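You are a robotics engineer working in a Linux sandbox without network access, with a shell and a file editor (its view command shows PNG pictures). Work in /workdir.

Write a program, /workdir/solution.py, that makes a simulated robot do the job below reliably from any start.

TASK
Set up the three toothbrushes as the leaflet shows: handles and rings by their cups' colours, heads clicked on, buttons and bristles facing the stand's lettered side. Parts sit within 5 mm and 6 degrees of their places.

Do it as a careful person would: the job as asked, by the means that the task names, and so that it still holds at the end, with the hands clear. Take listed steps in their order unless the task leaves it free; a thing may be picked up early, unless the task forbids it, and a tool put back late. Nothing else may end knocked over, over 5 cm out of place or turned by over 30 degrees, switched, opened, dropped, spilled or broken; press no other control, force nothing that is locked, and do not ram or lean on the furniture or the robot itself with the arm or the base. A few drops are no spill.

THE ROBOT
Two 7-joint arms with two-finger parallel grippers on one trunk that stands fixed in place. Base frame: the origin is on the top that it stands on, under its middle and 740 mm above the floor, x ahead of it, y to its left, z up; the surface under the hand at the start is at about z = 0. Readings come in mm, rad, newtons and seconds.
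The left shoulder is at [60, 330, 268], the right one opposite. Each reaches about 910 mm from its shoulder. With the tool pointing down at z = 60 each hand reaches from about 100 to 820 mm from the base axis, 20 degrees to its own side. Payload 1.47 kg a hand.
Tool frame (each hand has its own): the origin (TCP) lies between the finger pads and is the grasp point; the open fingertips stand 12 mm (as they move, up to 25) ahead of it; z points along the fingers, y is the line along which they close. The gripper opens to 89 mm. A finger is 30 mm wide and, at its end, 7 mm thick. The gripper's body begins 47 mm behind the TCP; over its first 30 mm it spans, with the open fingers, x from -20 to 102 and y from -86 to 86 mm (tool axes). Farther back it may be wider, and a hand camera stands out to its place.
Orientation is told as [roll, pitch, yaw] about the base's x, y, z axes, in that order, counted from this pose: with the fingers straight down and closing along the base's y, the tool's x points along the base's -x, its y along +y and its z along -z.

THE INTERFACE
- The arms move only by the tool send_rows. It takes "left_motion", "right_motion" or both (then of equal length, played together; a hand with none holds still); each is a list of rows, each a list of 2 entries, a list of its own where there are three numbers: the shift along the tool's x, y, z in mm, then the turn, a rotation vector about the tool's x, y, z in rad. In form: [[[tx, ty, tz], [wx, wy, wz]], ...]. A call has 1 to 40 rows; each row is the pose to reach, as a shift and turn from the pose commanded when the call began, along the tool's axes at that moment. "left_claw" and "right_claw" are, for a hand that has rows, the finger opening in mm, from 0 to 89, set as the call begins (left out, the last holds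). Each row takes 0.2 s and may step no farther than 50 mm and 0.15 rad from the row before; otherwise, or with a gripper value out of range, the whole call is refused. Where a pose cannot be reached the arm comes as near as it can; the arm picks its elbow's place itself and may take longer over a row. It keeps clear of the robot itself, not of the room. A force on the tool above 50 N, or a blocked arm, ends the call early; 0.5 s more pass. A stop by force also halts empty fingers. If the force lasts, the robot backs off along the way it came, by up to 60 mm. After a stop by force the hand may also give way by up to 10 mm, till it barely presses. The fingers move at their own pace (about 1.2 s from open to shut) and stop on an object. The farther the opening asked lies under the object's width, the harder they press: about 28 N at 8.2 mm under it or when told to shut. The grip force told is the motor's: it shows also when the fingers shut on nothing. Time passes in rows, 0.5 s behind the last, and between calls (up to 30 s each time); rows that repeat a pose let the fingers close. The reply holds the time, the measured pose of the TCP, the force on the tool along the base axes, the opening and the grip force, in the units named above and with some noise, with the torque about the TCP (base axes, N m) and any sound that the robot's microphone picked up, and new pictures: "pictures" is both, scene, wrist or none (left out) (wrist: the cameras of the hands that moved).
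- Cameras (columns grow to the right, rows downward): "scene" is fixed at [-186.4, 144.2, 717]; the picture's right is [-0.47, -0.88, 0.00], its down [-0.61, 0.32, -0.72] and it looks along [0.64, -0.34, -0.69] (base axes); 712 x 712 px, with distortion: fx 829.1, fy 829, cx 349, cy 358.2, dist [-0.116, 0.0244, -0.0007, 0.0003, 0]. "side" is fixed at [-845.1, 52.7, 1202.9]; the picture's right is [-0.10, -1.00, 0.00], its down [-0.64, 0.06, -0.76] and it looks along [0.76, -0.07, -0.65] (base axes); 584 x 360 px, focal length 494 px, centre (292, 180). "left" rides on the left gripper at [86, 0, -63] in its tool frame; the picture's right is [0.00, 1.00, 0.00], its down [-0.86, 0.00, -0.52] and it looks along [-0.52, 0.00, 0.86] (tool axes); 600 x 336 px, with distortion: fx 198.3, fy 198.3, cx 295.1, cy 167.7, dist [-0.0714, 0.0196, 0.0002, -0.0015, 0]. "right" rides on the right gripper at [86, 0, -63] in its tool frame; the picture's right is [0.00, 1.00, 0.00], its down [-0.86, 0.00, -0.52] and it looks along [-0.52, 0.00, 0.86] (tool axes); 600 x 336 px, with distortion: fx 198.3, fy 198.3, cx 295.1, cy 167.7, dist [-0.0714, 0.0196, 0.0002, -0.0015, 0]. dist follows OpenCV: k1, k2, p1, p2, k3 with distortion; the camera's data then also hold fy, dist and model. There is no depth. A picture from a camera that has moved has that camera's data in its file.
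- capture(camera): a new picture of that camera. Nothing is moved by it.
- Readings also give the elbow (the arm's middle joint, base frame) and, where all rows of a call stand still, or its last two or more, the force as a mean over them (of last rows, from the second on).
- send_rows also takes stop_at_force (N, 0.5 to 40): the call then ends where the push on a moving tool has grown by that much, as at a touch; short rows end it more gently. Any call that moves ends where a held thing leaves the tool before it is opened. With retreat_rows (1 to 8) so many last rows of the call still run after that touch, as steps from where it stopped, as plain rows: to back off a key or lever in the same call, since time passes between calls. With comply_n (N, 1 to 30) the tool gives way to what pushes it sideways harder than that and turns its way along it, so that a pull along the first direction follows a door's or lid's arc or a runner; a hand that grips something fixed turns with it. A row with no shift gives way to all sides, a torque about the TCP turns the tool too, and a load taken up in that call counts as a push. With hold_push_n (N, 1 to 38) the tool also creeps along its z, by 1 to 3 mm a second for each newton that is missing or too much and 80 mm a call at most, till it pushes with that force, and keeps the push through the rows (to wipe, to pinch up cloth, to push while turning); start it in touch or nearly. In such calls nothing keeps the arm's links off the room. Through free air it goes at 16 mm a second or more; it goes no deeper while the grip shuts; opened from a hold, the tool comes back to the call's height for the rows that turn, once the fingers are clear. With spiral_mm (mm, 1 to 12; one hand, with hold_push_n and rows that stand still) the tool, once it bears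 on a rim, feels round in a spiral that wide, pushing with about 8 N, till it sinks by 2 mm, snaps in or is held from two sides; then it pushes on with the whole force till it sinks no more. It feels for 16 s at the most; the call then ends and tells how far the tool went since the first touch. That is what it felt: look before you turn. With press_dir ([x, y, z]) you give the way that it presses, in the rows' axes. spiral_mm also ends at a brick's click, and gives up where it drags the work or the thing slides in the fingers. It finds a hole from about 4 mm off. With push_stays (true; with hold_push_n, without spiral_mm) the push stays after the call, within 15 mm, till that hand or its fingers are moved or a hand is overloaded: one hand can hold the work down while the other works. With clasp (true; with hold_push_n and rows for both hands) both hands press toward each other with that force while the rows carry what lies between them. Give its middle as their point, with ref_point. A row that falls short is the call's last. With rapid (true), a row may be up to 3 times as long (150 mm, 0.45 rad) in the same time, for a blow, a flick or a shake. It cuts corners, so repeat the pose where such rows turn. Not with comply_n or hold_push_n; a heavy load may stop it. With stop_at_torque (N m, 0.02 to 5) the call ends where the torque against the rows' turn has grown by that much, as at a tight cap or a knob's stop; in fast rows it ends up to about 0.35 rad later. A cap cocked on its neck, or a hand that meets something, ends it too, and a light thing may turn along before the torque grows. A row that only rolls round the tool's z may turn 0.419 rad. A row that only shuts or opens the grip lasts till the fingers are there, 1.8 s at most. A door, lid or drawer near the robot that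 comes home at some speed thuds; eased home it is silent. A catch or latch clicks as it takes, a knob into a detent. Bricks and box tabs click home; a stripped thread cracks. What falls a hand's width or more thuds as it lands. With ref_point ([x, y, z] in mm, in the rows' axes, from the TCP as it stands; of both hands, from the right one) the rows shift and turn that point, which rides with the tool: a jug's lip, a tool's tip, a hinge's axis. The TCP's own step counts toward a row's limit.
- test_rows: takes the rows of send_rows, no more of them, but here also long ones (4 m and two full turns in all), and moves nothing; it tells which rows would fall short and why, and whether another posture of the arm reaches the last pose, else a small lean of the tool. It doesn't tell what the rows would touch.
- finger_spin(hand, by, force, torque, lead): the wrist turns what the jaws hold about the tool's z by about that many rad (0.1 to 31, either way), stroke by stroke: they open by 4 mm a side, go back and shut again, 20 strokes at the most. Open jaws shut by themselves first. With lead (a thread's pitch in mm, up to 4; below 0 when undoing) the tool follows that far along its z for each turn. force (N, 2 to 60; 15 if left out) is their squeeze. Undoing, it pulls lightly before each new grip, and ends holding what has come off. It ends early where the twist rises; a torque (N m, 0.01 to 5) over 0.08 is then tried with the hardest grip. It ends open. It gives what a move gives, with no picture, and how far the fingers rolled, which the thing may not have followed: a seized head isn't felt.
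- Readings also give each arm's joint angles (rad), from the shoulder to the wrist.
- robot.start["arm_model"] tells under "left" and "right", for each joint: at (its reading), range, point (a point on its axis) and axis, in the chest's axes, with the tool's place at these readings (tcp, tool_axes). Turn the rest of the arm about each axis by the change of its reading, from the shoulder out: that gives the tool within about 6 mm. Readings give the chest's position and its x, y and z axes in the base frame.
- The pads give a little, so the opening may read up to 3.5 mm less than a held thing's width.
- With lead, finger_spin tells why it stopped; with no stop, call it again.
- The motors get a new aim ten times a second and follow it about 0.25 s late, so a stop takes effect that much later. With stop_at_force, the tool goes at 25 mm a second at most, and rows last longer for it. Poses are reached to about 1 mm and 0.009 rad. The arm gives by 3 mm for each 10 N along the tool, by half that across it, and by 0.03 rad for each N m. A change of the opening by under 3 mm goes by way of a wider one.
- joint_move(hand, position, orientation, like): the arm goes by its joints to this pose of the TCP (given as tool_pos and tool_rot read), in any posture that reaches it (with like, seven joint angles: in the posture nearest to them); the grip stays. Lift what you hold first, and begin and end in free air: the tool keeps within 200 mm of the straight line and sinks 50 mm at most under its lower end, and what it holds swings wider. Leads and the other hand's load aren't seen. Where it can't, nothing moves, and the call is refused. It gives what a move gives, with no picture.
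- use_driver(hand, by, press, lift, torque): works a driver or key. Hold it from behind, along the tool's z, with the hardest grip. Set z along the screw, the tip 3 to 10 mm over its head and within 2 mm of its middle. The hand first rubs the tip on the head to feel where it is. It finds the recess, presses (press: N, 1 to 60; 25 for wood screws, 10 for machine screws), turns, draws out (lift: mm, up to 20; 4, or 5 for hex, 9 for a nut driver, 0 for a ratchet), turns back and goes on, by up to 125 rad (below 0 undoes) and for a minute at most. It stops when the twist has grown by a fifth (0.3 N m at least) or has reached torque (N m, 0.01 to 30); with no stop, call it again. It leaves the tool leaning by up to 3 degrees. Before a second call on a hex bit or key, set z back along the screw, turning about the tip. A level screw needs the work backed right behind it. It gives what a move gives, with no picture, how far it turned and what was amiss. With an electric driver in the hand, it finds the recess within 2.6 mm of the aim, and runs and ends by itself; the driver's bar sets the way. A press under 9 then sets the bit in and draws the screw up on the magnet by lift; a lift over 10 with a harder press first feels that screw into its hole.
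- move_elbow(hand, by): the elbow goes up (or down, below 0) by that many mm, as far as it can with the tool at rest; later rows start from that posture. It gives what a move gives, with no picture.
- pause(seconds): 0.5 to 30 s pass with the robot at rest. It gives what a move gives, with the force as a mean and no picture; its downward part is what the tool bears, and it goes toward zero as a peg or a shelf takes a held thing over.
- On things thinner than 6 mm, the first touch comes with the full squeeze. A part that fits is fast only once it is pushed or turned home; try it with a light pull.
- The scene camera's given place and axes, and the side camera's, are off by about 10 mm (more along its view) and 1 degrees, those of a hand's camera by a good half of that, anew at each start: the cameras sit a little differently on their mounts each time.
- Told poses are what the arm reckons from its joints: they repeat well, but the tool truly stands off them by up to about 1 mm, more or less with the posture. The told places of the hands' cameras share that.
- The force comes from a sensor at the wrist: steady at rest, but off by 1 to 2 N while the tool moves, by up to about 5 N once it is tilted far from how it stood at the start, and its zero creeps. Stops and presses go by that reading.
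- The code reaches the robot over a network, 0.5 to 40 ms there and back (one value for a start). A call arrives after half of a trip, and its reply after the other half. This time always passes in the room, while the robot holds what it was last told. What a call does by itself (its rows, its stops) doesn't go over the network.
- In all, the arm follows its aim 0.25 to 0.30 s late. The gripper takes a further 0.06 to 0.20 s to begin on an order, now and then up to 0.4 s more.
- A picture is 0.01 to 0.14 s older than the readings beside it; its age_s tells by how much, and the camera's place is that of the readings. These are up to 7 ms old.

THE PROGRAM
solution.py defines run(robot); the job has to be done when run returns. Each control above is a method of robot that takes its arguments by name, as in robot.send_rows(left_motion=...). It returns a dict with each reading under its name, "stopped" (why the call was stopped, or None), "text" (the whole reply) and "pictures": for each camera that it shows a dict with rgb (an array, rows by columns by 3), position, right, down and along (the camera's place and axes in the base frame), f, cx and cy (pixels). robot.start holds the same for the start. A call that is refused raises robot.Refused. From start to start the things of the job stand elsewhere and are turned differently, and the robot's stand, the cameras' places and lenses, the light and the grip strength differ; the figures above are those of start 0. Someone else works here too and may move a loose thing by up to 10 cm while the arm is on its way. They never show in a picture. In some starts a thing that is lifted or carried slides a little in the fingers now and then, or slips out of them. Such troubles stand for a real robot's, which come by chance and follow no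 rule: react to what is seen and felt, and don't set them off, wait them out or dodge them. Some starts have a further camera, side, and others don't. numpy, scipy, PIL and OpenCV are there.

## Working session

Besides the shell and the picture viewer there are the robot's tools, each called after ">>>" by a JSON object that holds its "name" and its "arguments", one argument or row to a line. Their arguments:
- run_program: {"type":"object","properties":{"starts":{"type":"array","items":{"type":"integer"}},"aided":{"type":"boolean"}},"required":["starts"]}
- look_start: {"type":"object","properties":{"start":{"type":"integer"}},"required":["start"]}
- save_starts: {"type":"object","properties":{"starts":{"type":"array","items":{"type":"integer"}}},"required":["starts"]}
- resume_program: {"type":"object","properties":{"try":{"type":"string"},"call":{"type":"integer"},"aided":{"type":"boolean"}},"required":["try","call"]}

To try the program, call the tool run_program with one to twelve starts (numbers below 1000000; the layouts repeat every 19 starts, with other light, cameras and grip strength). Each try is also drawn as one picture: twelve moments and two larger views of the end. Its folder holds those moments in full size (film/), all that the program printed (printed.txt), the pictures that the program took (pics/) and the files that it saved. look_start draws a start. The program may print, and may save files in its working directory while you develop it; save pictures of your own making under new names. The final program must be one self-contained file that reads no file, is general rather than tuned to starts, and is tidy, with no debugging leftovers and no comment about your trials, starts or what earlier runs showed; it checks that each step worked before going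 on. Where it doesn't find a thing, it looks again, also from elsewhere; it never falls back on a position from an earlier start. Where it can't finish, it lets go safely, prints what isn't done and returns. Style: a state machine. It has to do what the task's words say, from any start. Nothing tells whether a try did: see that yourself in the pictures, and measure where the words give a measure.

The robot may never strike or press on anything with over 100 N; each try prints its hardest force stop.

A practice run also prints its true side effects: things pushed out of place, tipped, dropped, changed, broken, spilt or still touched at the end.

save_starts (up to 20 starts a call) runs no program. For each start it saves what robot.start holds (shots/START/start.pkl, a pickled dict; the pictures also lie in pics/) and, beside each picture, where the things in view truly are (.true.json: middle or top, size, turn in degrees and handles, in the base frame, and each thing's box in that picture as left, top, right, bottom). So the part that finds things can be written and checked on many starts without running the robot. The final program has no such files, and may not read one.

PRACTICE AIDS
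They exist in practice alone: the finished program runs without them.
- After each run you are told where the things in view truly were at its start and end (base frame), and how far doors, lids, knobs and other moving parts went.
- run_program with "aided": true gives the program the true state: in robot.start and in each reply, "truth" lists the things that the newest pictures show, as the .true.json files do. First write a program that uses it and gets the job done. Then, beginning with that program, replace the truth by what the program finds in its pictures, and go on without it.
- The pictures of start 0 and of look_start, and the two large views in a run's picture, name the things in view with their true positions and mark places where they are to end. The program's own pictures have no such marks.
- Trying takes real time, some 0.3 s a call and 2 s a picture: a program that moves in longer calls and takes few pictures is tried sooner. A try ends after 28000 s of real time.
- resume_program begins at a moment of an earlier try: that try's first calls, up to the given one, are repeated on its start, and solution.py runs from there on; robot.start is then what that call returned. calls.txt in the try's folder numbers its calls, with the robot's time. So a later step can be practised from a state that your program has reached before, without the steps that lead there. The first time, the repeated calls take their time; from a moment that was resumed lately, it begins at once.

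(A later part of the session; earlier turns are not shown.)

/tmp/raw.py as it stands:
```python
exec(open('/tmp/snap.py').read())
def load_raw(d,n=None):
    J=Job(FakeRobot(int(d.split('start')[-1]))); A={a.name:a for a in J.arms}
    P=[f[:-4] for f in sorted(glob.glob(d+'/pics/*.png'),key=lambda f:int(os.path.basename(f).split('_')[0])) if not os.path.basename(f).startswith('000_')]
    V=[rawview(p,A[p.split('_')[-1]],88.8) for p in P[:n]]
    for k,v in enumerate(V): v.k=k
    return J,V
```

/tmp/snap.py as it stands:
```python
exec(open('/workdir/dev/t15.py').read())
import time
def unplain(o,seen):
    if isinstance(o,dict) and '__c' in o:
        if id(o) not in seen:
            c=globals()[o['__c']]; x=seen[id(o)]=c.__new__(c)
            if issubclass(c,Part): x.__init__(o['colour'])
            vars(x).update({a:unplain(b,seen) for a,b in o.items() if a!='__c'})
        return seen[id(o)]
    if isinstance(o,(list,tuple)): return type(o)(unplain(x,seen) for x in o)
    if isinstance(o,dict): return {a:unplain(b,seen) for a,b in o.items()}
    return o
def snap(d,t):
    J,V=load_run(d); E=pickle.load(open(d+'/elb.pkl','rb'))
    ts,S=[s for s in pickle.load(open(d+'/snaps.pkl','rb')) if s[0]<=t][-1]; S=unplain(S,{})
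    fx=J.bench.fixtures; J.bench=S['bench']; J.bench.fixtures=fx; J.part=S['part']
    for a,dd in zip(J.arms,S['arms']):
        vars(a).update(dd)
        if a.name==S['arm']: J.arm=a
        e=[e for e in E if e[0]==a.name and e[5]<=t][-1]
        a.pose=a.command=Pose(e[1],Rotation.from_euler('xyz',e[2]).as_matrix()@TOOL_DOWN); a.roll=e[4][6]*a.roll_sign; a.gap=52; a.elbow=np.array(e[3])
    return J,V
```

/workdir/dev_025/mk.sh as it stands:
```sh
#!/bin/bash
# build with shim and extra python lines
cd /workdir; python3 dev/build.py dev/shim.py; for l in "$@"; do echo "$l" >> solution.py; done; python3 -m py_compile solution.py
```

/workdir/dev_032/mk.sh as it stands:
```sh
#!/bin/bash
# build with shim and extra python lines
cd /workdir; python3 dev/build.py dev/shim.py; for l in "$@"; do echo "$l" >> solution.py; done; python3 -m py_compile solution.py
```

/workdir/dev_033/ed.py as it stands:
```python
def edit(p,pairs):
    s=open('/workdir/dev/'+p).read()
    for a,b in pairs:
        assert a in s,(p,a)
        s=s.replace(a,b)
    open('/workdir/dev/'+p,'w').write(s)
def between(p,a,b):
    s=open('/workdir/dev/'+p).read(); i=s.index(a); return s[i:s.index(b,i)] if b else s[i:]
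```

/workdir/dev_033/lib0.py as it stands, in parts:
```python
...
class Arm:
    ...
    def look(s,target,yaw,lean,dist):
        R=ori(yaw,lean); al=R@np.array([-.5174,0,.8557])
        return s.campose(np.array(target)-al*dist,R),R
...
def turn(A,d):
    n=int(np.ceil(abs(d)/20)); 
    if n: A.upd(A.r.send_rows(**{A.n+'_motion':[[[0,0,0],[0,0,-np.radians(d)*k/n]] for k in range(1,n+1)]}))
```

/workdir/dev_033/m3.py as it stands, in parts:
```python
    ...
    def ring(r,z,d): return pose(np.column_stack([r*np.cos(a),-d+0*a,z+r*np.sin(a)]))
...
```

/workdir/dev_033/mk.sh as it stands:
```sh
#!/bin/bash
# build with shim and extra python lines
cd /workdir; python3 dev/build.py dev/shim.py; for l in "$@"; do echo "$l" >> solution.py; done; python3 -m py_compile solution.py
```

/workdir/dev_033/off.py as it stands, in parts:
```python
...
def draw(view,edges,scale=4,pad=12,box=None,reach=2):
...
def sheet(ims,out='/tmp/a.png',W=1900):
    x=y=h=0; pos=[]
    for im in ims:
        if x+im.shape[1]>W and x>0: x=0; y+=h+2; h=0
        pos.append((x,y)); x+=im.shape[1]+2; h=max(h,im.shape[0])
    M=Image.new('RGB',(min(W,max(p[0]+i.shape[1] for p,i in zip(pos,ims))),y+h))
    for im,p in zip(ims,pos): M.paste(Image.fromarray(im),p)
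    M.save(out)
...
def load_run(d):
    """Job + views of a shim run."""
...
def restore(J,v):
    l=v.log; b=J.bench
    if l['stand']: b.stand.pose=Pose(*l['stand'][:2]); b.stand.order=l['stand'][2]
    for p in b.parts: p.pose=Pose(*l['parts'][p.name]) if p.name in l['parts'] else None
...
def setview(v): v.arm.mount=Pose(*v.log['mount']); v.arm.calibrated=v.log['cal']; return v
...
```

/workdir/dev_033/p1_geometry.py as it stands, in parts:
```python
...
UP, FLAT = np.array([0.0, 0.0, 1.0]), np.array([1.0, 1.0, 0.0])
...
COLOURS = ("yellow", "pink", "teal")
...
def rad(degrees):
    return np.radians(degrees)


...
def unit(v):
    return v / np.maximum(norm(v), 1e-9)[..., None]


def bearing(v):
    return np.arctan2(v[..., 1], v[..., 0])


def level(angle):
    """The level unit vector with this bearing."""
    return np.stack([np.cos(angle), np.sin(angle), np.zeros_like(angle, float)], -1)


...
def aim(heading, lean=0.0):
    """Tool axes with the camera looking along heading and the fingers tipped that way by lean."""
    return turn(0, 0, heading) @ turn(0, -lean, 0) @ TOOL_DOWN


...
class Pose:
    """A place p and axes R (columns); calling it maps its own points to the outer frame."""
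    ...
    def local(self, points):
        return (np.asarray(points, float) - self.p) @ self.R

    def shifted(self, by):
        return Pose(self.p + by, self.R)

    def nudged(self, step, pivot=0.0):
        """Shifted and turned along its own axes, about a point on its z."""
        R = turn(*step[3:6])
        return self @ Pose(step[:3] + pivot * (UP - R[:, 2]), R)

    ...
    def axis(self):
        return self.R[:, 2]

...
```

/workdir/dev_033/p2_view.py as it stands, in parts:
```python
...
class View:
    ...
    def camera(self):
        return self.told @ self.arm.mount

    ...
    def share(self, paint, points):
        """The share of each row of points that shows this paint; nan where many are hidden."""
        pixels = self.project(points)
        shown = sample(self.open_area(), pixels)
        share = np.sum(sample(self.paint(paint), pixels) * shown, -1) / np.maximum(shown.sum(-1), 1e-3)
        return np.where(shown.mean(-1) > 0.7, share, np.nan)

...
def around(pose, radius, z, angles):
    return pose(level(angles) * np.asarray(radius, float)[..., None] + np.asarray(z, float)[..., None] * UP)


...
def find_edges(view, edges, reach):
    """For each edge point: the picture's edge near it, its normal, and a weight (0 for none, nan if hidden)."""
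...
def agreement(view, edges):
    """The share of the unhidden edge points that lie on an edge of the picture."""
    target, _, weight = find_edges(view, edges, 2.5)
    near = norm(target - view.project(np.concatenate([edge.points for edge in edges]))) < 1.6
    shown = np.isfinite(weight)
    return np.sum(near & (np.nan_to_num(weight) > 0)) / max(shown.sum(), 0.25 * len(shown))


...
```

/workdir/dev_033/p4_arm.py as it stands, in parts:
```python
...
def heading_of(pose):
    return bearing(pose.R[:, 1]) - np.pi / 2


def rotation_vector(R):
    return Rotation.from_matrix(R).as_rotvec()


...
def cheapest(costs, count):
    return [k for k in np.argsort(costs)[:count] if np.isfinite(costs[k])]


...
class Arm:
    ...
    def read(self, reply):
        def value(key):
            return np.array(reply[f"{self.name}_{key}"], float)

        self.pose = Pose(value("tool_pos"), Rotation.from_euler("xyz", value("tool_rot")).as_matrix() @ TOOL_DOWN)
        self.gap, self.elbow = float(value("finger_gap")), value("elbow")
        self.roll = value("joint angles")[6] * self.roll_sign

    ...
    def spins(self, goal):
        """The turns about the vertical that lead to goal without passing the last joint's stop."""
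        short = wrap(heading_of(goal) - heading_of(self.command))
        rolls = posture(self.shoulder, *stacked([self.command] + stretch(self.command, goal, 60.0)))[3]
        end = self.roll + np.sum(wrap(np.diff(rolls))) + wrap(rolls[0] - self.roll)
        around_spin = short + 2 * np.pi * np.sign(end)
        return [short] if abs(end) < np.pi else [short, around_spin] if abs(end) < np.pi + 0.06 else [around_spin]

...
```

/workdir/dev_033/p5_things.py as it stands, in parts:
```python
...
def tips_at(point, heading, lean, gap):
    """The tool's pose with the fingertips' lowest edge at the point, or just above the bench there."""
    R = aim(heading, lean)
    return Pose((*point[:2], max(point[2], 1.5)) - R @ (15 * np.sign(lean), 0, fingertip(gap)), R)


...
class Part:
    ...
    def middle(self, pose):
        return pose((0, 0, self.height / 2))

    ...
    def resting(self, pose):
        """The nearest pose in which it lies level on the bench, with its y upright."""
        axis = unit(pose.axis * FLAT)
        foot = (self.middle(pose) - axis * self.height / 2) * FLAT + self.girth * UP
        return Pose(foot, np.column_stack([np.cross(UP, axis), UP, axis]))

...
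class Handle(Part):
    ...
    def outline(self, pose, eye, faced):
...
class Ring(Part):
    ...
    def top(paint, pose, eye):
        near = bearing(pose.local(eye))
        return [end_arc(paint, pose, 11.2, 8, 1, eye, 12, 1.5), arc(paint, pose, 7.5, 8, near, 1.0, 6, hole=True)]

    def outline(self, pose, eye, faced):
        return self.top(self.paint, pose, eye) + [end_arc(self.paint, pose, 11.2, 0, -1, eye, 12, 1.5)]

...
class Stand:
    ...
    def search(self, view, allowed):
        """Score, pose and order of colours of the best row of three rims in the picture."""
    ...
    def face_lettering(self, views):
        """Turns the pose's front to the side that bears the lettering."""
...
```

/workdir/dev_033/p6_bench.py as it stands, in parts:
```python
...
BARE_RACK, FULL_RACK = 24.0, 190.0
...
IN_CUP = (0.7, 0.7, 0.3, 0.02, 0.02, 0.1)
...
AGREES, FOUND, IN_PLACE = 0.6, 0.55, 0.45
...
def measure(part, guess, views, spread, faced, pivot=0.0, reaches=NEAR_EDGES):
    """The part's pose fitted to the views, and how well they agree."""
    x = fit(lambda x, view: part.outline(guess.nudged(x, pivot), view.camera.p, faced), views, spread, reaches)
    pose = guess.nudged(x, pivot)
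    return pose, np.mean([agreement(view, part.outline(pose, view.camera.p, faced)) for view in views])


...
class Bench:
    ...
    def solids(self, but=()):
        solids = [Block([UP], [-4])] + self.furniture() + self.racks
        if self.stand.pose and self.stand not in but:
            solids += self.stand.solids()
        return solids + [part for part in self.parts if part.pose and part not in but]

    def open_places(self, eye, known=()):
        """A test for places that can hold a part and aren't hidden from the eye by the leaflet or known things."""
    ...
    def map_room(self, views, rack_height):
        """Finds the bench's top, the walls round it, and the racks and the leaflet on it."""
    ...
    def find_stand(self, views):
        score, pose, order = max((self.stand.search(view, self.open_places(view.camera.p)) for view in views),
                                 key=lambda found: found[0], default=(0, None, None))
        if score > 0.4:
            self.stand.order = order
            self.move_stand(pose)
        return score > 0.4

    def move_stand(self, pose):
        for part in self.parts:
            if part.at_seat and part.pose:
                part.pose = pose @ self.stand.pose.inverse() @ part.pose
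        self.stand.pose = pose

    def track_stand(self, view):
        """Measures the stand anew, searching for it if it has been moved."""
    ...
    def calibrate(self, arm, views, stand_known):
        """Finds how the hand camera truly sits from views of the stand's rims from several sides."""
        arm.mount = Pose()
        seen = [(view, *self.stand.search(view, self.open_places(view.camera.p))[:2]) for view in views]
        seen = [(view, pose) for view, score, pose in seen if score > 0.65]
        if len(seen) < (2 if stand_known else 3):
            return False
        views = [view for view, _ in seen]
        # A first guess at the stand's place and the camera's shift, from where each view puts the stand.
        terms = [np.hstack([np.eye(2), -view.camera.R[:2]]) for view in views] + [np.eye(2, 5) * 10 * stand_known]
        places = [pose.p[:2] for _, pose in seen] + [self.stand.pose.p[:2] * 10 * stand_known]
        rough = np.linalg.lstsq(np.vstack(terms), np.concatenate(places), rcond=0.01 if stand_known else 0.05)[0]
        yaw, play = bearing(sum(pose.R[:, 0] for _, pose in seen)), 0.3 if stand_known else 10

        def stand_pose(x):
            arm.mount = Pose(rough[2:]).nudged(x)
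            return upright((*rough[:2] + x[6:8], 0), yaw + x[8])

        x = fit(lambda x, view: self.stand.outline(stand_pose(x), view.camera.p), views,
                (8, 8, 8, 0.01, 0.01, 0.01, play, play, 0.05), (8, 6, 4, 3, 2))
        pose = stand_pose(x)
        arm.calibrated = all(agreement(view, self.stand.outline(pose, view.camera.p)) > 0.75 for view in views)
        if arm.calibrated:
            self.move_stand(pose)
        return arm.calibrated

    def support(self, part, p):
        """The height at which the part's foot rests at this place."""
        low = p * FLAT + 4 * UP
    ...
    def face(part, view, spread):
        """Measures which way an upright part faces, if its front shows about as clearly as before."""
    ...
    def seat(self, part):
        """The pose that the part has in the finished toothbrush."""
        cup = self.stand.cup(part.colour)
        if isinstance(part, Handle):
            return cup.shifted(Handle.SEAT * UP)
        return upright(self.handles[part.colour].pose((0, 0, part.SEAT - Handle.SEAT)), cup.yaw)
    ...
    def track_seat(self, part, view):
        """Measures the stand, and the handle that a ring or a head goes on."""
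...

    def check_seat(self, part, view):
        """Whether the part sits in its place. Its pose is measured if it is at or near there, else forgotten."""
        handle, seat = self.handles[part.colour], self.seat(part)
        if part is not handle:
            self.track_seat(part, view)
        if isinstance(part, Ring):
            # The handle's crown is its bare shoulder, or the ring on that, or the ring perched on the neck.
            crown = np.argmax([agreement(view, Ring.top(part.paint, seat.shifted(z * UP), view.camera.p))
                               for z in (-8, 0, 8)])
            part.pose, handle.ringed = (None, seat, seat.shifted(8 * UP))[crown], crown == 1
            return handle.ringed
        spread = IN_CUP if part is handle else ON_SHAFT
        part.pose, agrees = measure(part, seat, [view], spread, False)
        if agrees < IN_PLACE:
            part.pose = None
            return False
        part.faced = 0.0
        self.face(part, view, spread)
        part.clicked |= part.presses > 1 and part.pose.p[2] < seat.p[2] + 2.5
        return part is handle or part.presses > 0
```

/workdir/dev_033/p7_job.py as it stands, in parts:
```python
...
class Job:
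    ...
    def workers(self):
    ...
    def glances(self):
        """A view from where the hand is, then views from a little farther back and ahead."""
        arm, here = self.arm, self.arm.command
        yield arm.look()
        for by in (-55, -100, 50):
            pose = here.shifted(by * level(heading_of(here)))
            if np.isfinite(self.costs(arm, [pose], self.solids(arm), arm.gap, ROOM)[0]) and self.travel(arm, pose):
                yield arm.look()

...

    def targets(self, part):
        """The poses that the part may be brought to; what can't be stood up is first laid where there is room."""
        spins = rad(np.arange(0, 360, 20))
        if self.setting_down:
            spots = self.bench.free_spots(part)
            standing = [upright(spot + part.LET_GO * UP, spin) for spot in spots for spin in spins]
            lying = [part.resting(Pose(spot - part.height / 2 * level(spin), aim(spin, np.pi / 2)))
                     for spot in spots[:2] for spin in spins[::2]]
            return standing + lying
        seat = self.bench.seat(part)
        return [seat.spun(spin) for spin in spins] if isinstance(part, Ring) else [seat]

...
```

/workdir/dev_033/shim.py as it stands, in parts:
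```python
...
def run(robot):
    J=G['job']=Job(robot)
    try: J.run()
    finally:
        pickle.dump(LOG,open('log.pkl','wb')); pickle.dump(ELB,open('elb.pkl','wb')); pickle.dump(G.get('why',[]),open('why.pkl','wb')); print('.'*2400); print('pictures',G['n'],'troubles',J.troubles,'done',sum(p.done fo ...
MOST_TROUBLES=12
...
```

View /tmp/a.png

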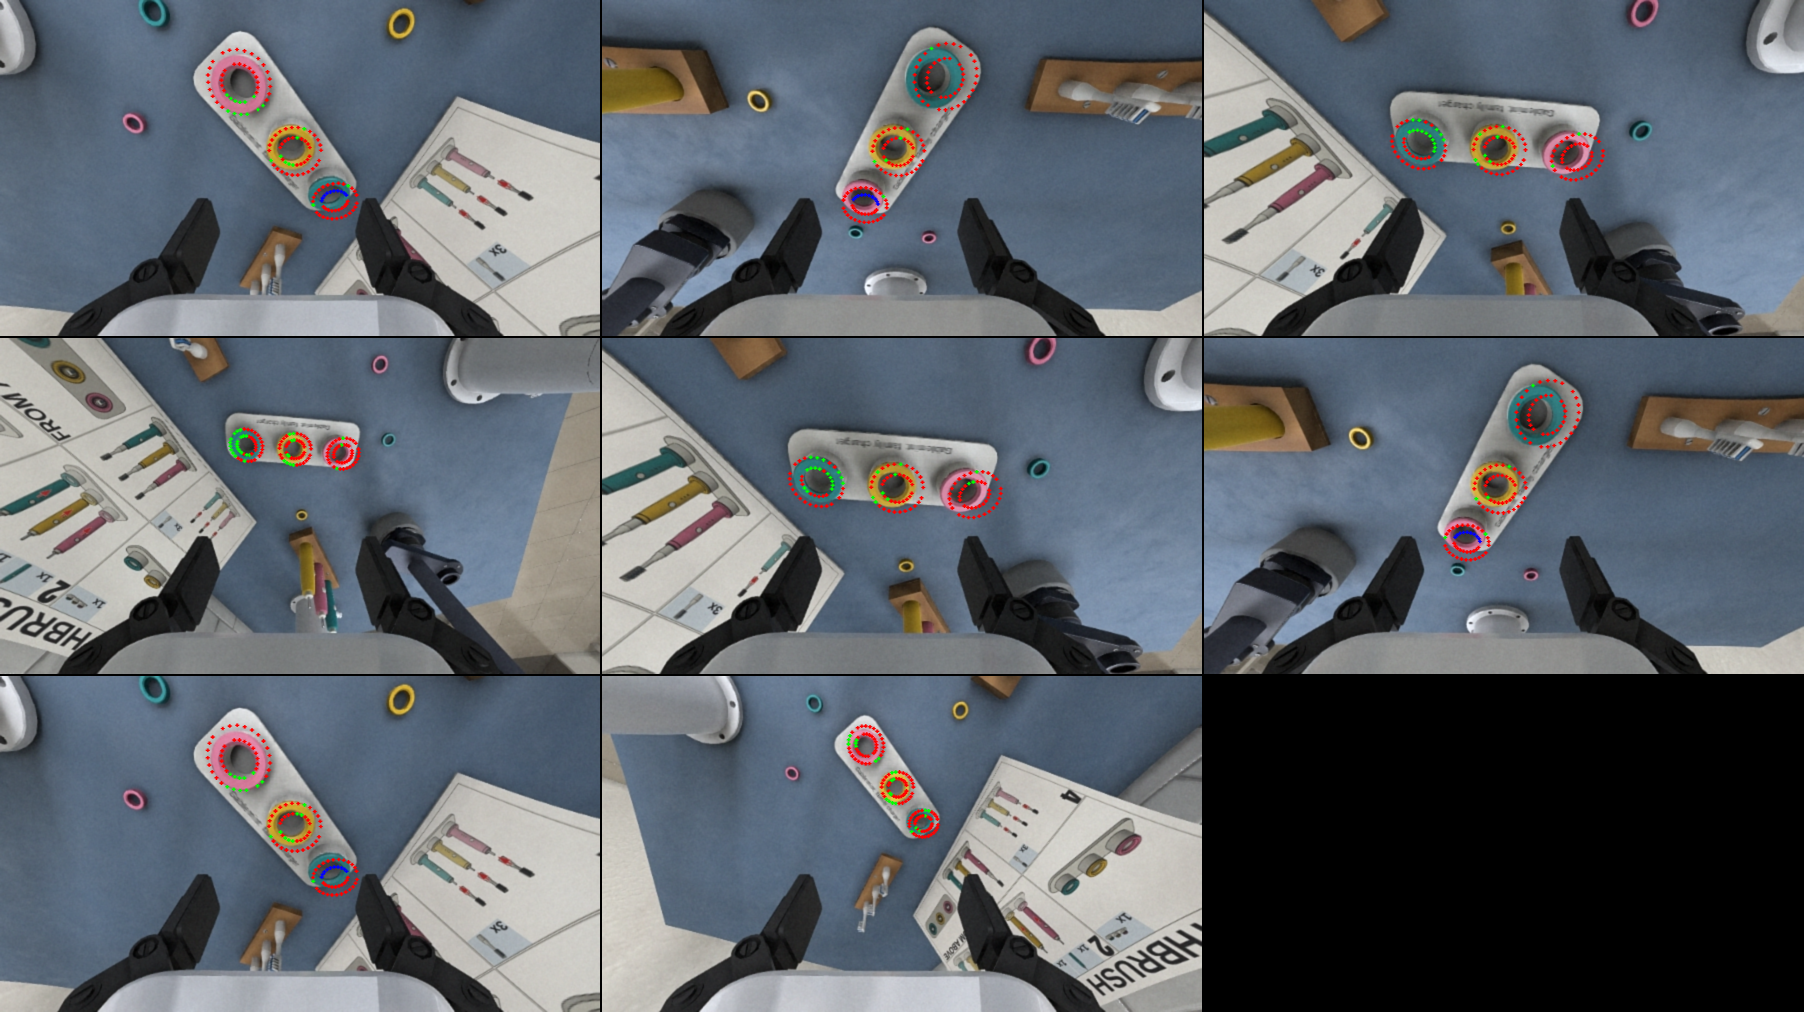

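```bash
cd /workdir; for s in 100 119 138; do grep -v '^\.\.\.\.' runs/034_start$s/printed.txt | cut -c1-130 | grep -B9 "isn't in sight" | grep -E 'hover|#[0-9]+ .*GRIPPED|sight' | tail -8; done; cat > /tmp/e.py <<'EOF'
exec(open('/tmp/snap.py').read())
ims=[]
for d in ('runs/034_start100','runs/034_start119'):
    J,V=load_run(d); txt=open(d+'/printed.txt').read().split('\n')
    import re
    for i,l in enumerate(txt):
        if "isn't in sight" in l:
            k=int([m for m in (re.search(r'#(\d+)',x) for x in txt[:i]) if m][-1][1])
            for v in V[k:k+3]:
                if v.log['state']!='place': continue
                setview(v); restore(J,v); s=J.bench.stand; fl=[c for c in COLOURS if c+' handle' in v.log['parts'] and v.log['parts'][c+' handle'][0][2]>7]
                e=s.outline(s.pose,v.camera.p,fl); t,n,w=find_edges(v,e,2.5)
                print(d,v.k,v.tool.p.round(),round(agreement(v,e),2),np.isfinite(w).sum(),len(w),fl)
                ims.append(draw(v,e,1,box=(0,0,600,336)))
sheet(ims,W=1810)
EOF
python3 /tmp/e.py
```

```text
    hover left ([90.0, 36.0], 130.0)  roll -0.4 unreachable 0
    #29 teal handle GRIPPED+ a=0.71 d=[ 2.8 -1.6 -0.1] err [-3.4 -1.4 24.8] yaw 6.8 tilt 1.4/1
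    #30 teal handle GRIPPED+ a=0.94 d=[-0.2 -0.2  0.4] err [-3.  -1.9 -1.6] yaw 6.1 tilt 0.1/1
place (teal handle): its place isn't in sight
    hover left ([-90.0, -24.0], 130.0)  roll 2.73 unreachable 0
    #23 pink handle GRIPPED+ a=0.89 d=[ 1.7  1.  -0. ] err [-0.5  0.2 -0. ] yaw -10.4 tilt 0.3/1
    #24 pink handle GRIPPED+ a=0.59 d=[-0.2 -0.5 -0.2] err [-0.6 -0.  -0.3] yaw -9.9 tilt 0.2/1
place (pink handle): its place isn't in sight
    hover left ([90.0, 36.0], 130.0)  roll -0.36 unreachable 0
    #35 teal handle GRIPPED+ a=0.88 d=[ 0.4  1.4 -0.3] err [-2.9  0.5 -0.5] yaw 1.3 tilt 0.8/1
    #36 teal handle GRIPPED+ a=0.83 d=[ 0.7  0.3 -0.1] err [-2.7 -0.  -0.8] yaw 1.2 tilt 0.4/0
place (teal handle): its place isn't in sight
    hover left ([90.0, 36.0], 130.0)  roll -0.44 unreachable 0
    #33 teal handle GRIPPED+ a=0.88 d=[ 1.3 -0.2 -0.5] err [-1.7 -1.2 -0.8] yaw 2.1 tilt 0.8/1
    #34 teal handle GRIPPED+ a=0.87 d=[ 0.3 -0.1 -0.1] err [-2.2 -0.5 -0.8] yaw 1.4 tilt 0.2/0
place (teal handle): its place isn't in sight
runs/034_start100 30 [357. -74. 207.] 0.18 62 74 ['yellow', 'pink']
runs/034_start100 31 [409. -58. 207.] 0.12 64 74 ['yellow', 'pink']
runs/034_start100 32 [ 350. -275.  174.] 0.0 0 74 ['yellow', 'pink']
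runs/034_start119 24 [ 210. -119.  179.] 0.4 93 106 ['yellow']
runs/034_start119 25 [ 158. -135.  179.] 0.28 83 106 ['yellow']
runs/034_start119 26 [ 115. -149.  180.] 0.31 59 106 ['yellow']
runs/034_start119 36 [355. -73. 181.] 0.5 74 74 ['yellow', 'pink']
runs/034_start119 37 [408. -57. 180.] 0.19 64 74 ['yellow', 'pink']
runs/034_start119 38 [ 350. -276.  147.] 0.0 0 74 ['yellow', 'pink']
```

View /tmp/a.png

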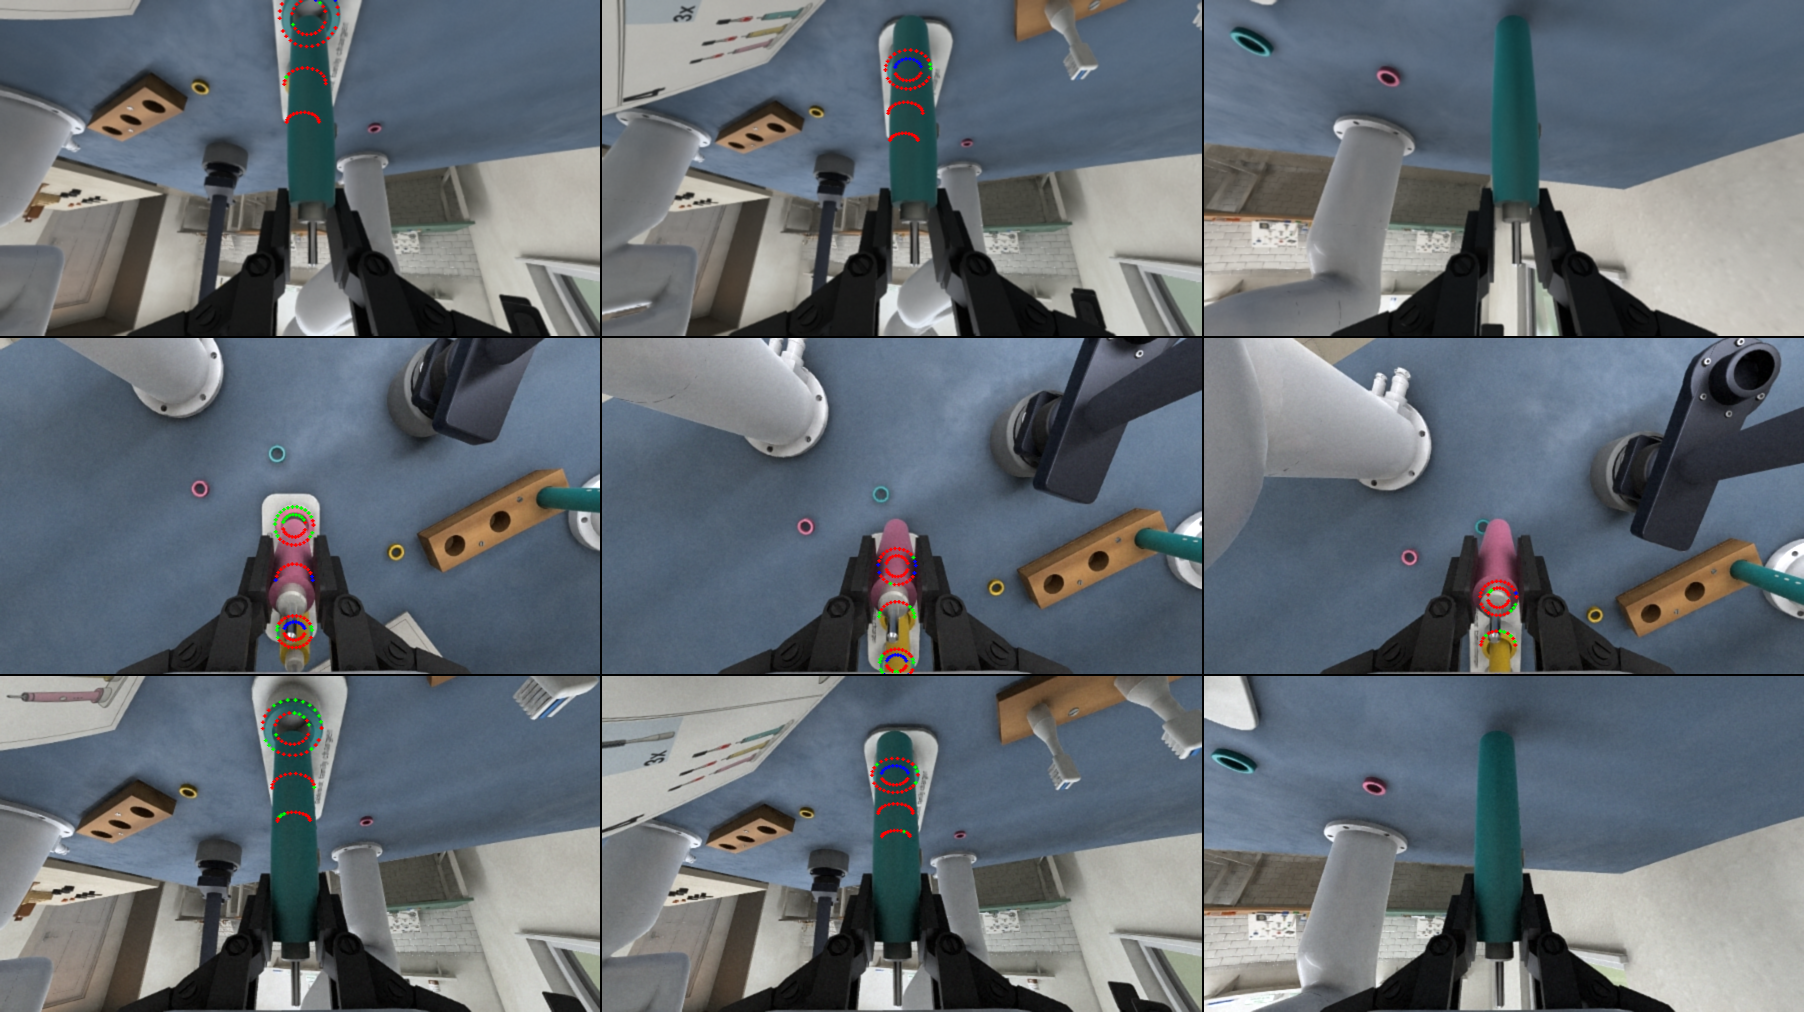

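```bash
cd /workdir; cat > /tmp/e.py <<'EOF'
exec(open('/tmp/raw.py').read())
d='runs/033_start100'; J,V=load_raw(d)
T={int(l.split()[0]):float(l.split()[1]) for l in open(d+'/calls.txt')}
s=''
for v in V[30:118]:
    c=int(os.path.basename(v.path).split('_')[0]); lean=np.degrees(np.arcsin(v.tool.axis@level(heading_of(v.tool))))
    s+=f"{v.k}:{T[c]:.0f}s{v.tool.p.round().astype(int).tolist()}h{np.degrees(heading_of(v.tool)):.0f}l{lean:.0f} ".replace(', ',',')
print(s)
EOF
python3 /tmp/e.py
```

```text
30:362s[211,-120,204]h-253l0 31:372s[102,118,251]h-255l30 32:372s[77,197,201]h-212l36 33:386s[357,-76,227]h-163l35 34:392s[357,-75,181]h-163l36 35:399s[409,-59,181]h-163l36 36:429s[231,-280,261]h-140l0 37:438s[229,-281,301]h-254l-0 38:449s[230,-280,301]h-9l-0 39:456s[373,-347,100]h-29l30 40:461s[373,-347,99]h-9l30 41:467s[382,-307,95]h80l-15 42:481s[370,-266,46]h60l-16 43:499s[350,-300,100]h-30l15 44:504s[351,-299,99]h88l-15 45:507s[357,-288,96]h60l-15 46:522s[356,-289,47]h60l-15 47:541s[349,-300,100]h-30l15 48:544s[351,-298,99]h88l-15 49:550s[356,-289,95]h60l-15 50:563s[357,-290,48]h60l-15 51:580s[350,-300,100]h-30l15 52:584s[350,-297,99]h88l-15 53:591s[356,-289,95]h60l-15 54:605s[356,-289,48]h60l-15 55:620s[349,-300,100]h-30l15 56:627s[351,-298,99]h87l-15 57:632s[357,-290,96]h60l-15 58:645s[357,-289,48]h60l-16 59:660s[350,-300,99]h-30l15 60:667s[350,-299,99]h88l-15 61:673s[356,-289,95]h60l-15 62:674s[356,-289,48]h60l-15 63:693s[350,-301,100]h-30l15 64:700s[350,-299,99]h88l-15 65:706s[357,-289,96]h60l-15 66:718s[356,-289,49]h60l-15 67:754s[229,-280,259]h-140l-0 68:765s[331,-301,85]h-28l15 69:773s[334,-300,92]h-268l-15 70:780s[346,-270,93]h60l0 71:792s[346,-280,44]h-260l-1 72:808s[350,-300,99]h-10l15 73:815s[349,-300,98]h-233l-15 74:820s[346,-280,92]h-260l-0 75:832s[346,-280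,45]h-260l-1 76:849s[350,-301,99]h-10l15 77:857s[349,-299,99]h-232l-15 78:862s[346,-280,92]h-259l-0 79:873s[346,-280,44]h-260l-1 80:891s[350,-301,100]h-10l15 81:898s[349,-300,98]h-232l-15 82:904s[346,-280,92]h-260l-0 83:916s[346,-280,44]h-260l-1 84:932s[350,-300,100]h-10l15 85:939s[349,-299,98]h-232l-15 86:946s[346,-280,92]h-260l-0 87:958s[346,-280,45]h-260l-0 88:972s[350,-300,100]h-10l15 89:979s[350,-299,98]h-232l-15 90:987s[346,-280,92]h-260l-0 91:1000s[346,-280,44]h-260l-1 92:1012s[349,-300,100]h-10l15 93:1019s[350,-299,99]h-232l-15 94:1027s[347,-280,92]h-260l-0 95:1039s[346,-280,45]h-260l-0 96:1054s[349,-300,100]h-10l15 97:1061s[350,-300,99]h-232l-15 98:1068s[346,-281,92]h-260l0 99:1079s[346,-280,44]h-260l-1 100:1097s[350,-300,100]h-10l15 101:1104s[349,-300,99]h-232l-15 102:1110s[346,-280,92]h-260l0 103:1120s[346,-280,44]h-260l-1 104:1138s[350,-301,100]h-10l15 105:1146s[350,-300,99]h-232l-15 106:1150s[346,-281,93]h-260l0 107:1161s[346,-279,44]h-260l-1 108:1178s[350,-300,100]h-10l15 109:1186s[350,-300,98]h-232l-15 110:1190s[346,-281,92]h-260l-0 111:1202s[346,-281,44]h-260l-1 112:1219s[349,-300,100]h-10l15 113:1227s[349,-300,99]h-232l-15 114:1231s[347,-280,93]h-259l0 115:1242s[346,-280,44]h-260l-1 116:1259s[349,-301,100]h-10l15 117:1263s[349,-300,98]h-232l-15 
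```

```bash
cd /workdir; grep -v '^\.\.\.\.' runs/034_start101/printed.txt | cut -c1-130 | grep -m1 -A14 'place yellow ring'; grep -v '^\.\.\.\.' runs/034_start101/printed.txt | cut -c1-130 | grep -m1 -A6 'search (yellow'; cat > /tmp/e.py <<'EOF'
exec(open('/tmp/snap.py').read())
d='runs/034_start101'; J,V=load_run(d); ims=[]
for v in V:
    if v.log['part']=='yellow ring' and v.log['state'] in('inspect','place'):
        setview(v); restore(J,v); b=J.bench; h=b.handles['yellow']; r=b.rings['yellow']; h.at_seat=True
        b.track_seat(r,v); seat=b.seat(r)
        print(v.k,v.log['state'],v.arm.name,v.tool.p.round(),[agreement(v,Ring.top('yellow',seat.shifted(z*UP),v.camera.p)).round(2) for z in (-8,0,8)])
        ims+=[draw(v,Ring.top('yellow',seat.shifted(z*UP),v.camera.p),6,14) for z in (-8,0)]
sheet(ims)
EOF
python3 /tmp/e.py
```

```text
[387s/496] place yellow ring
    #31 yellow ring GRIPPED a=1.00 d=[-0.9  2.1 -0.3] err [ 1.3 -0.1 -0.4] tilt 0.2/0
    grip [1.5 0.9 1.5] [ 0.3  0.  -0. ] err [ 1.3 -0.1 -0.4] tilt 0.2/0
    #31 yellow handle IN_CUP+ a=0.56 d=[ 0.1 -0.2  0. ] err [ 2.  -1.2  0.1] yaw 0.5 tilt 1.3/0
    push True [-1.1  1.4  0. ] gap 22.0
[411s/531] inspect yellow ring
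    #32 yellow handle IN_CUP+ a=0.72 d=[-0.2  0.3  0. ] err [1.5 1.3 0.1] yaw 1.4 tilt 0.6/0
    seated False right askew [0.7] 0.0
[418s/540] search yellow ring
    find [33, 34, 35] False
    find [36, 37, 38] False
    find [39, 40, 41] [ 185.8 -191.9   11.5] err [-150.2 -117.9 -138.5] tilt 89.9/0
[497s/626] locate yellow ring
    #42 yellow ring LYING x1 a=0.00 at [ 185.8 -191.9   11.5] err [-150.2 -117.9 -138.5] tilt 90.0/0
    #43 yellow ring LYING x1 a=0.00 at [ 185.8 -191.9   11.5] err [-150.2 -117.9 -138.5] tilt 90.0/0
search (yellow ring): not found
[661s/802] recover yellow ring
[669s/808] inspect yellow ring
    #62 yellow handle IN_CUP+ a=0.71 d=[-0.1 -0.   0. ] err [-0.7  1.1  0.1] yaw 1.2 tilt 0.6/0
    seated True left askew [0.6] 0.0
[695s/834] locate pink ring
    #63 pink ring STANDING a=1.00 d=[-0.2  1.   0. ] err [-0.4  0.9  0.2] tilt 0.0/0
31 place right [342. -78. 220.] [np.float64(0.44), np.float64(0.22), np.float64(0.22)]
32 inspect right [338. -77. 237.] [np.float64(0.17), np.float64(0.94), np.float64(0.22)]
62 inspect left [337. -73. 237.] [np.float64(0.11), np.float64(0.89), np.float64(0.28)]
```

View /tmp/a.png

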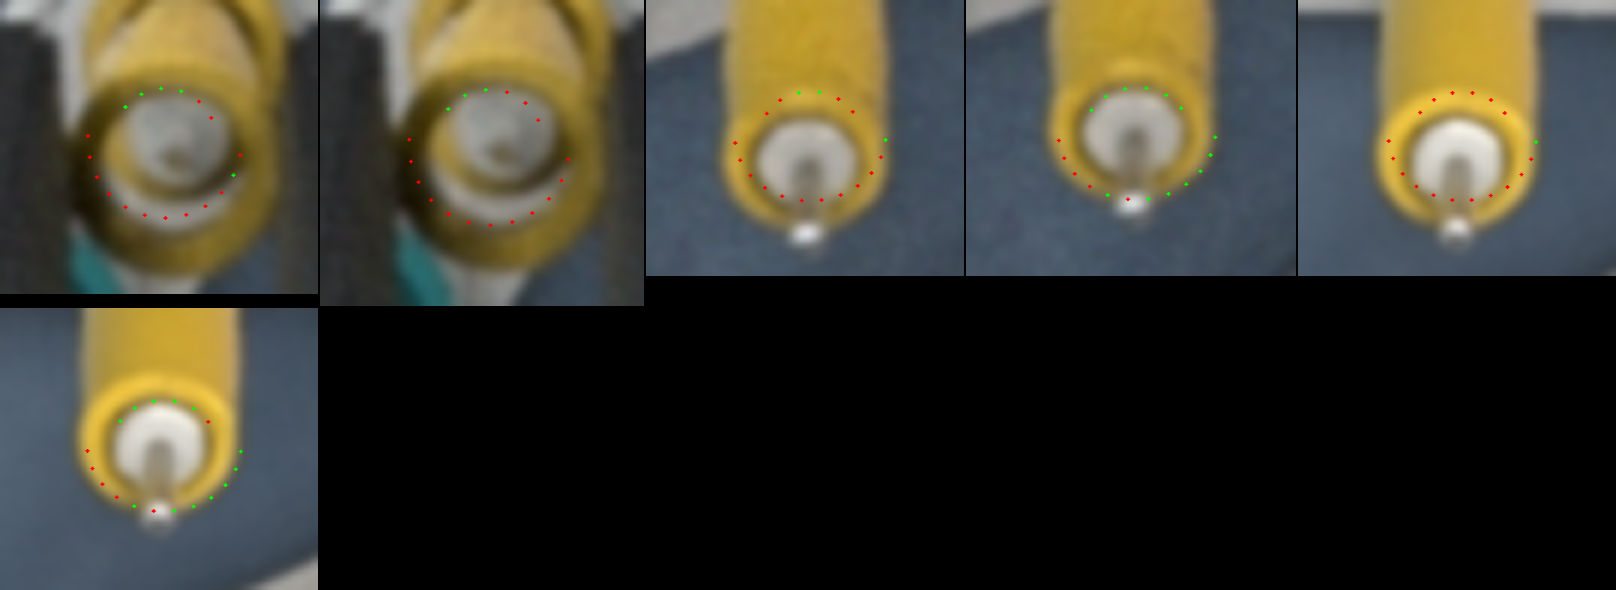

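```bash
cd /workdir; cat > /tmp/e.py <<'EOF'
exec(open('/tmp/snap.py').read())
res={'bare':[],'ring':[]}
for d in sorted(glob.glob('runs/034_start*')+glob.glob('runs/032_start3*')+glob.glob('runs/025_start2*')):
    J,V=load_run(d)
    for v in V:
        n=v.log['part']
        if v.log['state']!='inspect' or 'head' in n: continue
        col=n.split()[0]; T=[t for t in v.log['truth'] if t['name']==col+' ring']; H=[t for t in v.log['truth'] if t['name'].startswith(col+' tooth')]
        if not H or abs(H[0]['centre'][2]-91)>2: continue
        on=bool(T and abs(T[0]['centre'][2]-150)<2)
        setview(v); restore(J,v); b=J.bench; h=b.handles[col]; h.at_seat=True; h.ringed=False
        if not h.pose: continue
        b.track_stand(v); out=[]
        if 'handle' in n: h.pose=measure(h,b.seat(h),[v],IN_CUP,False)[0]; b.face(h,v,IN_CUP)
        base=h.pose
        for h.ringed,z in ((False,138),(True,146)):
            p,a=measure(h,base,[v],IN_CUP,True); far=bearing(p.local(v.camera.p))+np.pi
            out+=[float(v.share(col,around(p,9.4,z,far+np.array([-.75,-.6,-.45,.45,.6,.75])))),a]
        res['ring' if on else 'bare'].append((out,d[5:],v.k,round(np.degrees(np.arccos(unit(v.camera.p-base((0,0,146)))[2])))))
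for k in res:
    A=np.array([r[0] for r in res[k]]); print(k,len(A),'pct 0/5/50/95/100'); print(np.nanpercentile(A,[0,5,50,95,100],axis=0).T)
    o=np.argsort(A[:,0]); print([ (np.round(res[k][i][0],2).tolist(),*res[k][i][1:]) for i in (o[:4] if k=='ring' else o[-4:])])
EOF
python3 /tmp/e.py
```

```text
bare 59 pct 0/5/50/95/100
[[0.   0.   0.   0.   0.  ]
 [0.69 0.87 0.93 0.99 1.  ]
 [0.   0.   0.   0.   0.03]
 [0.58 0.64 0.72 0.77 0.8 ]]
[([0.0, 0.93, 0.0, 0.7], '034_start138', 41, 37), ([0.0, 0.91, 0.0, 0.72], '034_start143', 18, 37), ([0.0, 0.88, 0.0, 0.7], '034_start143', 25, 39), ([0.0, 1.0, 0.0, 0.77], '034_start143', 29, 50)]
ring 57 pct 0/5/50/95/100
[[0.   0.   0.03 0.26 0.36]
 [0.68 0.7  0.75 0.83 0.87]
 [0.71 0.82 1.   1.   1.  ]
 [0.84 0.86 0.89 0.95 0.96]]
[([0.0, 0.82, 0.83, 0.89], '025_start26', 44, 31), ([0.0, 0.75, 1.0, 0.89], '025_start26', 47, 30), ([0.0, 0.81, 0.91, 0.89], '025_start26', 95, 31), ([0.0, 0.79, 0.71, 0.88], '025_start26', 96, 31)]
```

```bash
cd /workdir; cat > /tmp/ed3.py <<'EOF'
exec(open('/workdir/dev/ed.py').read())
edit('p6_bench.py',[
("""        arm.mount = Pose()
        seen = [(view, *self.stand.search(view, self.open_places(view.camera.p))[:2]) for view in views]
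        seen = [(view, pose) for view, score, pose in seen if score > 0.65]
        if len(seen) < (2 if stand_known else 3):
            return False
""","""        def sightings(mount):
            arm.mount = mount
            return mount, [self.stand.search(view, self.open_places(view.camera.p))[:2] for view in views]

        # The camera's told place is least sure along its view.
        arm.mount, found = max((sightings(Pose((0, 0, ahead))) for ahead in (0, -14, 14)),
                               key=lambda option: sum(score for score, _ in option[1]))
        seen = [(view, pose) for view, (score, pose) in zip(views, found) if score > 0.65]
        if len(seen) < (2 if stand_known else 3):
            arm.mount = Pose()
            return False
"""),
("""        yaw, play = bearing(sum(pose.R[:, 0] for _, pose in seen)), 0.3 if stand_known else 10

        def stand_pose(x):
            arm.mount = Pose(rough[2:]).nudged(x)
""","""        yaw, play = bearing(sum(pose.R[:, 0] for _, pose in seen)), 0.3 if stand_known else 10
        mount = arm.mount.shifted(rough[2:])

        def stand_pose(x):
            arm.mount = mount.nudged(x)
"""),
("""        if arm.calibrated:
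            self.move_stand(pose)
        return arm.calibrated
""","""        if arm.calibrated:
            self.move_stand(pose)
        else:
            arm.mount = Pose()
        return arm.calibrated
"""),
("""        handle, seat = self.handles[part.colour], self.seat(part)
        if part is not handle:
            self.track_seat(part, view)
        if isinstance(part, Ring):
            # The handle's crown is its bare shoulder, or the ring on that, or the ring perched on the neck.
            crown = np.argmax([agreement(view, Ring.top(part.paint, seat.shifted(z * UP), view.camera.p))
                               for z in (-8, 0, 8)])
            part.pose, handle.ringed = (None, seat, seat.shifted(8 * UP))[crown], crown == 1
            return handle.ringed
""","""        if isinstance(part, Ring):
            return self.check_ring(part, view)
        handle, seat = self.handles[part.colour], self.seat(part)
        if part is not handle:
            self.track_seat(part, view)
"""),
("""    def check_seat(self, part, view):
""","""    def check_ring(self, ring, view):
        \"\"\"A ring that is down shows all round the neck, which on a bare handle hides the shoulder's far side.\"\"\"
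        handle, seat, eye = self.handles[ring.colour], self.seat(ring), view.camera.p
        on_neck = seat.shifted(ring.height * UP)
        down, perched = (agreement(view, Ring.top(ring.paint, pose, eye)) for pose in (seat, on_neck))
        if perched > max(down + 0.3, AGREES):
            ring.pose, handle.ringed = on_neck, False
            return False
        handle.ringed = True
        pose, _ = measure(handle, handle.pose, [view], IN_CUP, True)
        far_side = bearing(pose.local(eye)) + np.pi + np.array([-0.75, -0.6, -0.45, 0.45, 0.6, 0.75])
        handle.ringed = bool(view.share(ring.paint, around(pose, 9.4, handle.BODY + ring.height, far_side)) > 0.4)
        if handle.ringed:
            handle.pose = pose
        ring.pose = self.seat(ring) if handle.ringed else None
        return handle.ringed

    def check_seat(self, part, view):
"""),
])
edit('p7_job.py',[
("""        \"\"\"A view from where the hand is, then views from a little farther back and ahead.\"\"\"
        arm, here = self.arm, self.arm.command
        yield arm.look()
        for by in (-55, -100, 50):
            pose = here.shifted(by * level(heading_of(here)))
""","""        \"\"\"A view from where the hand is, then views from a little farther back, from either side and from ahead.\"\"\"
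        arm, here = self.arm, self.arm.command
        yield arm.look()
        for step in ((-55, 0, 0), (-100, 0, 0), (0, 60, 0), (0, -60, 0), (50, 0, 0)):
            pose = here.shifted(turn(0, 0, heading_of(here)) @ step)
"""),
("""            lying = [part.resting(Pose(spot - part.height / 2 * level(spin), aim(spin, np.pi / 2)))
                     for spot in spots[:2] for spin in spins[::2]]
            return standing + lying
""","""            lying = [part.resting(Pose(spot - part.height / 2 * level(spin), aim(spin, np.pi / 2)))
                     for spot in spots for spin in spins[::2]]
            return standing + self.handiest(part, lying)
"""),
("""    def targets(self, part):
""","""    def handiest(self, part, poses):
        \"\"\"Those of the lying poses from which a hand can best stand the part up.\"\"\"
        grasps = [tips_at(part.middle(pose) - 12 * UP, bearing(pose.axis) + side, rad(lean), part.WIDTH)
                  for pose in poses for side, lean in ((0, -42), (np.pi, 42))]
        costs = [self.costs(arm, grasps, self.bench.solids([part]), part.OPENING) for arm in self.workers()]
        return [poses[k] for k in cheapest(np.min(costs, 0).reshape(-1, 2).min(1), 20)] or poses

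    def targets(self, part):
"""),
])
EOF
python3 /tmp/ed3.py; cat > /tmp/e.py <<'EOF'
exec(open('/tmp/raw.py').read())
J,V=load_raw('runs/033_start100',18); b=J.bench; L,R_=J.arms
J.views=V[:6]; J.map_room(FULL_RACK); print(b.find_stand(J.views))
t=time.time(); print(b.calibrate(L,V[6:10],False),L.mount.p,time.time()-t); b.stand.face_lettering(V[6:10])
for vs in (V[10:14],V[14:18]):
    R_.calibrated=False; print(b.calibrate(R_,vs,True),R_.mount.p,np.degrees(rotation_vector(R_.mount.R)),[agreement(v,b.stand.outline(b.stand.pose,v.camera.p)).round(2) for v in vs])
# calibration over earlier runs, also with an added error along the view
for d in sorted(glob.glob('runs/033_start1*'))[1:]:
  if not glob.glob(d+'/pics/0[1-9]*'): continue
  out=[]
  for extra in (0,-16,16):
    J,V=load_raw(d,14); b=J.bench
    for v in V: v.told=v.told@Pose((0,0,-extra))
    J.views=V[:6]; J.map_room(FULL_RACK); b.find_stand(J.views)
    g=[list(x) for _,x in itertools.groupby(V[6:],key=lambda v:v.arm.name)][:2]
    r=[(b.calibrate(vs[0].arm,vs[:4],k>0),round(vs[0].arm.mount.p[2]-extra,1)) for k,vs in enumerate(g)]
    out.append([float(z) if ok else None for ok,z in r])
  print(d[-3:],out)
res=[]
for d in sorted(glob.glob('runs/034_start*')+glob.glob('runs/032_start3*')+glob.glob('runs/025_start2*')):
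    J,V=load_run(d)
    for v in V:
        n=v.log['part']
        if v.log['state']!='inspect' or 'ring' not in n: continue
        col=n.split()[0]; T=[t for t in v.log['truth'] if t['name']==col+' ring']; on=bool(T and abs(T[0]['centre'][2]-150)<2)
        setview(v); restore(J,v); b=J.bench
        for h in b.handles.values(): h.at_seat=bool(h.pose and h.pose.p[2]>7)
        b.track_stand(v); r=b.check_ring(b.rings[col],v); res.append(r==on)
        if r!=on: print('wrong',d,v.k,on,b.rings[col].pose)
print(sum(res),len(res))
EOF
python3 /tmp/e.py
```

```text
True
True [-8.78  4.15  3.51] 0.9433062076568604
True [  5.11   4.4  -17.43] [-0.39  0.02  0.02] [np.float64(0.99), np.float64(0.99), np.float64(0.93), np.float64(1.0)]
True [  4.59   5.47 -17.47] [-0.07  0.13  0.09] [np.float64(0.91), np.float64(0.99), np.float64(0.99), np.float64(1.0)]
101 [[-0.7, -3.8], [-0.7, -3.7], [-0.7, -3.8]]
102 [[9.2, -17.8], [9.2, -17.8], [9.2, -17.8]]
103 [[1.9, 1.0], [1.9, 1.0], [1.9, 1.0]]
104 [[-0.2, 4.0], [-0.2, 4.0], [-0.2, 3.9]]
106 [[1.3, 6.6], [1.3, 6.6], [1.3, 6.6]]
107 [[-4.8, 2.2], [-4.8, 2.2], [-4.8, 2.2]]
108 [[-2.2, -7.1], [-2.2, -7.1], [-2.2, -7.1]]
109 [[4.9, 1.4], [4.9, 1.4], [4.9, 1.4]]
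110 [[-3.4, 9.7], [-3.4, 9.7], [-3.4, 9.7]]
111 [[1.6, 8.4], [1.6, 9.1], [1.5, 8.4]]
57 57
```

```bash
cd /workdir; sed -i "s/print('.'\*2400)/print('.'*1900)/" dev/shim.py; bash dev/mk.sh "MOST_TROUBLES=16" "RANDOM_DROPS=3"
```

```text
2190 lines
```

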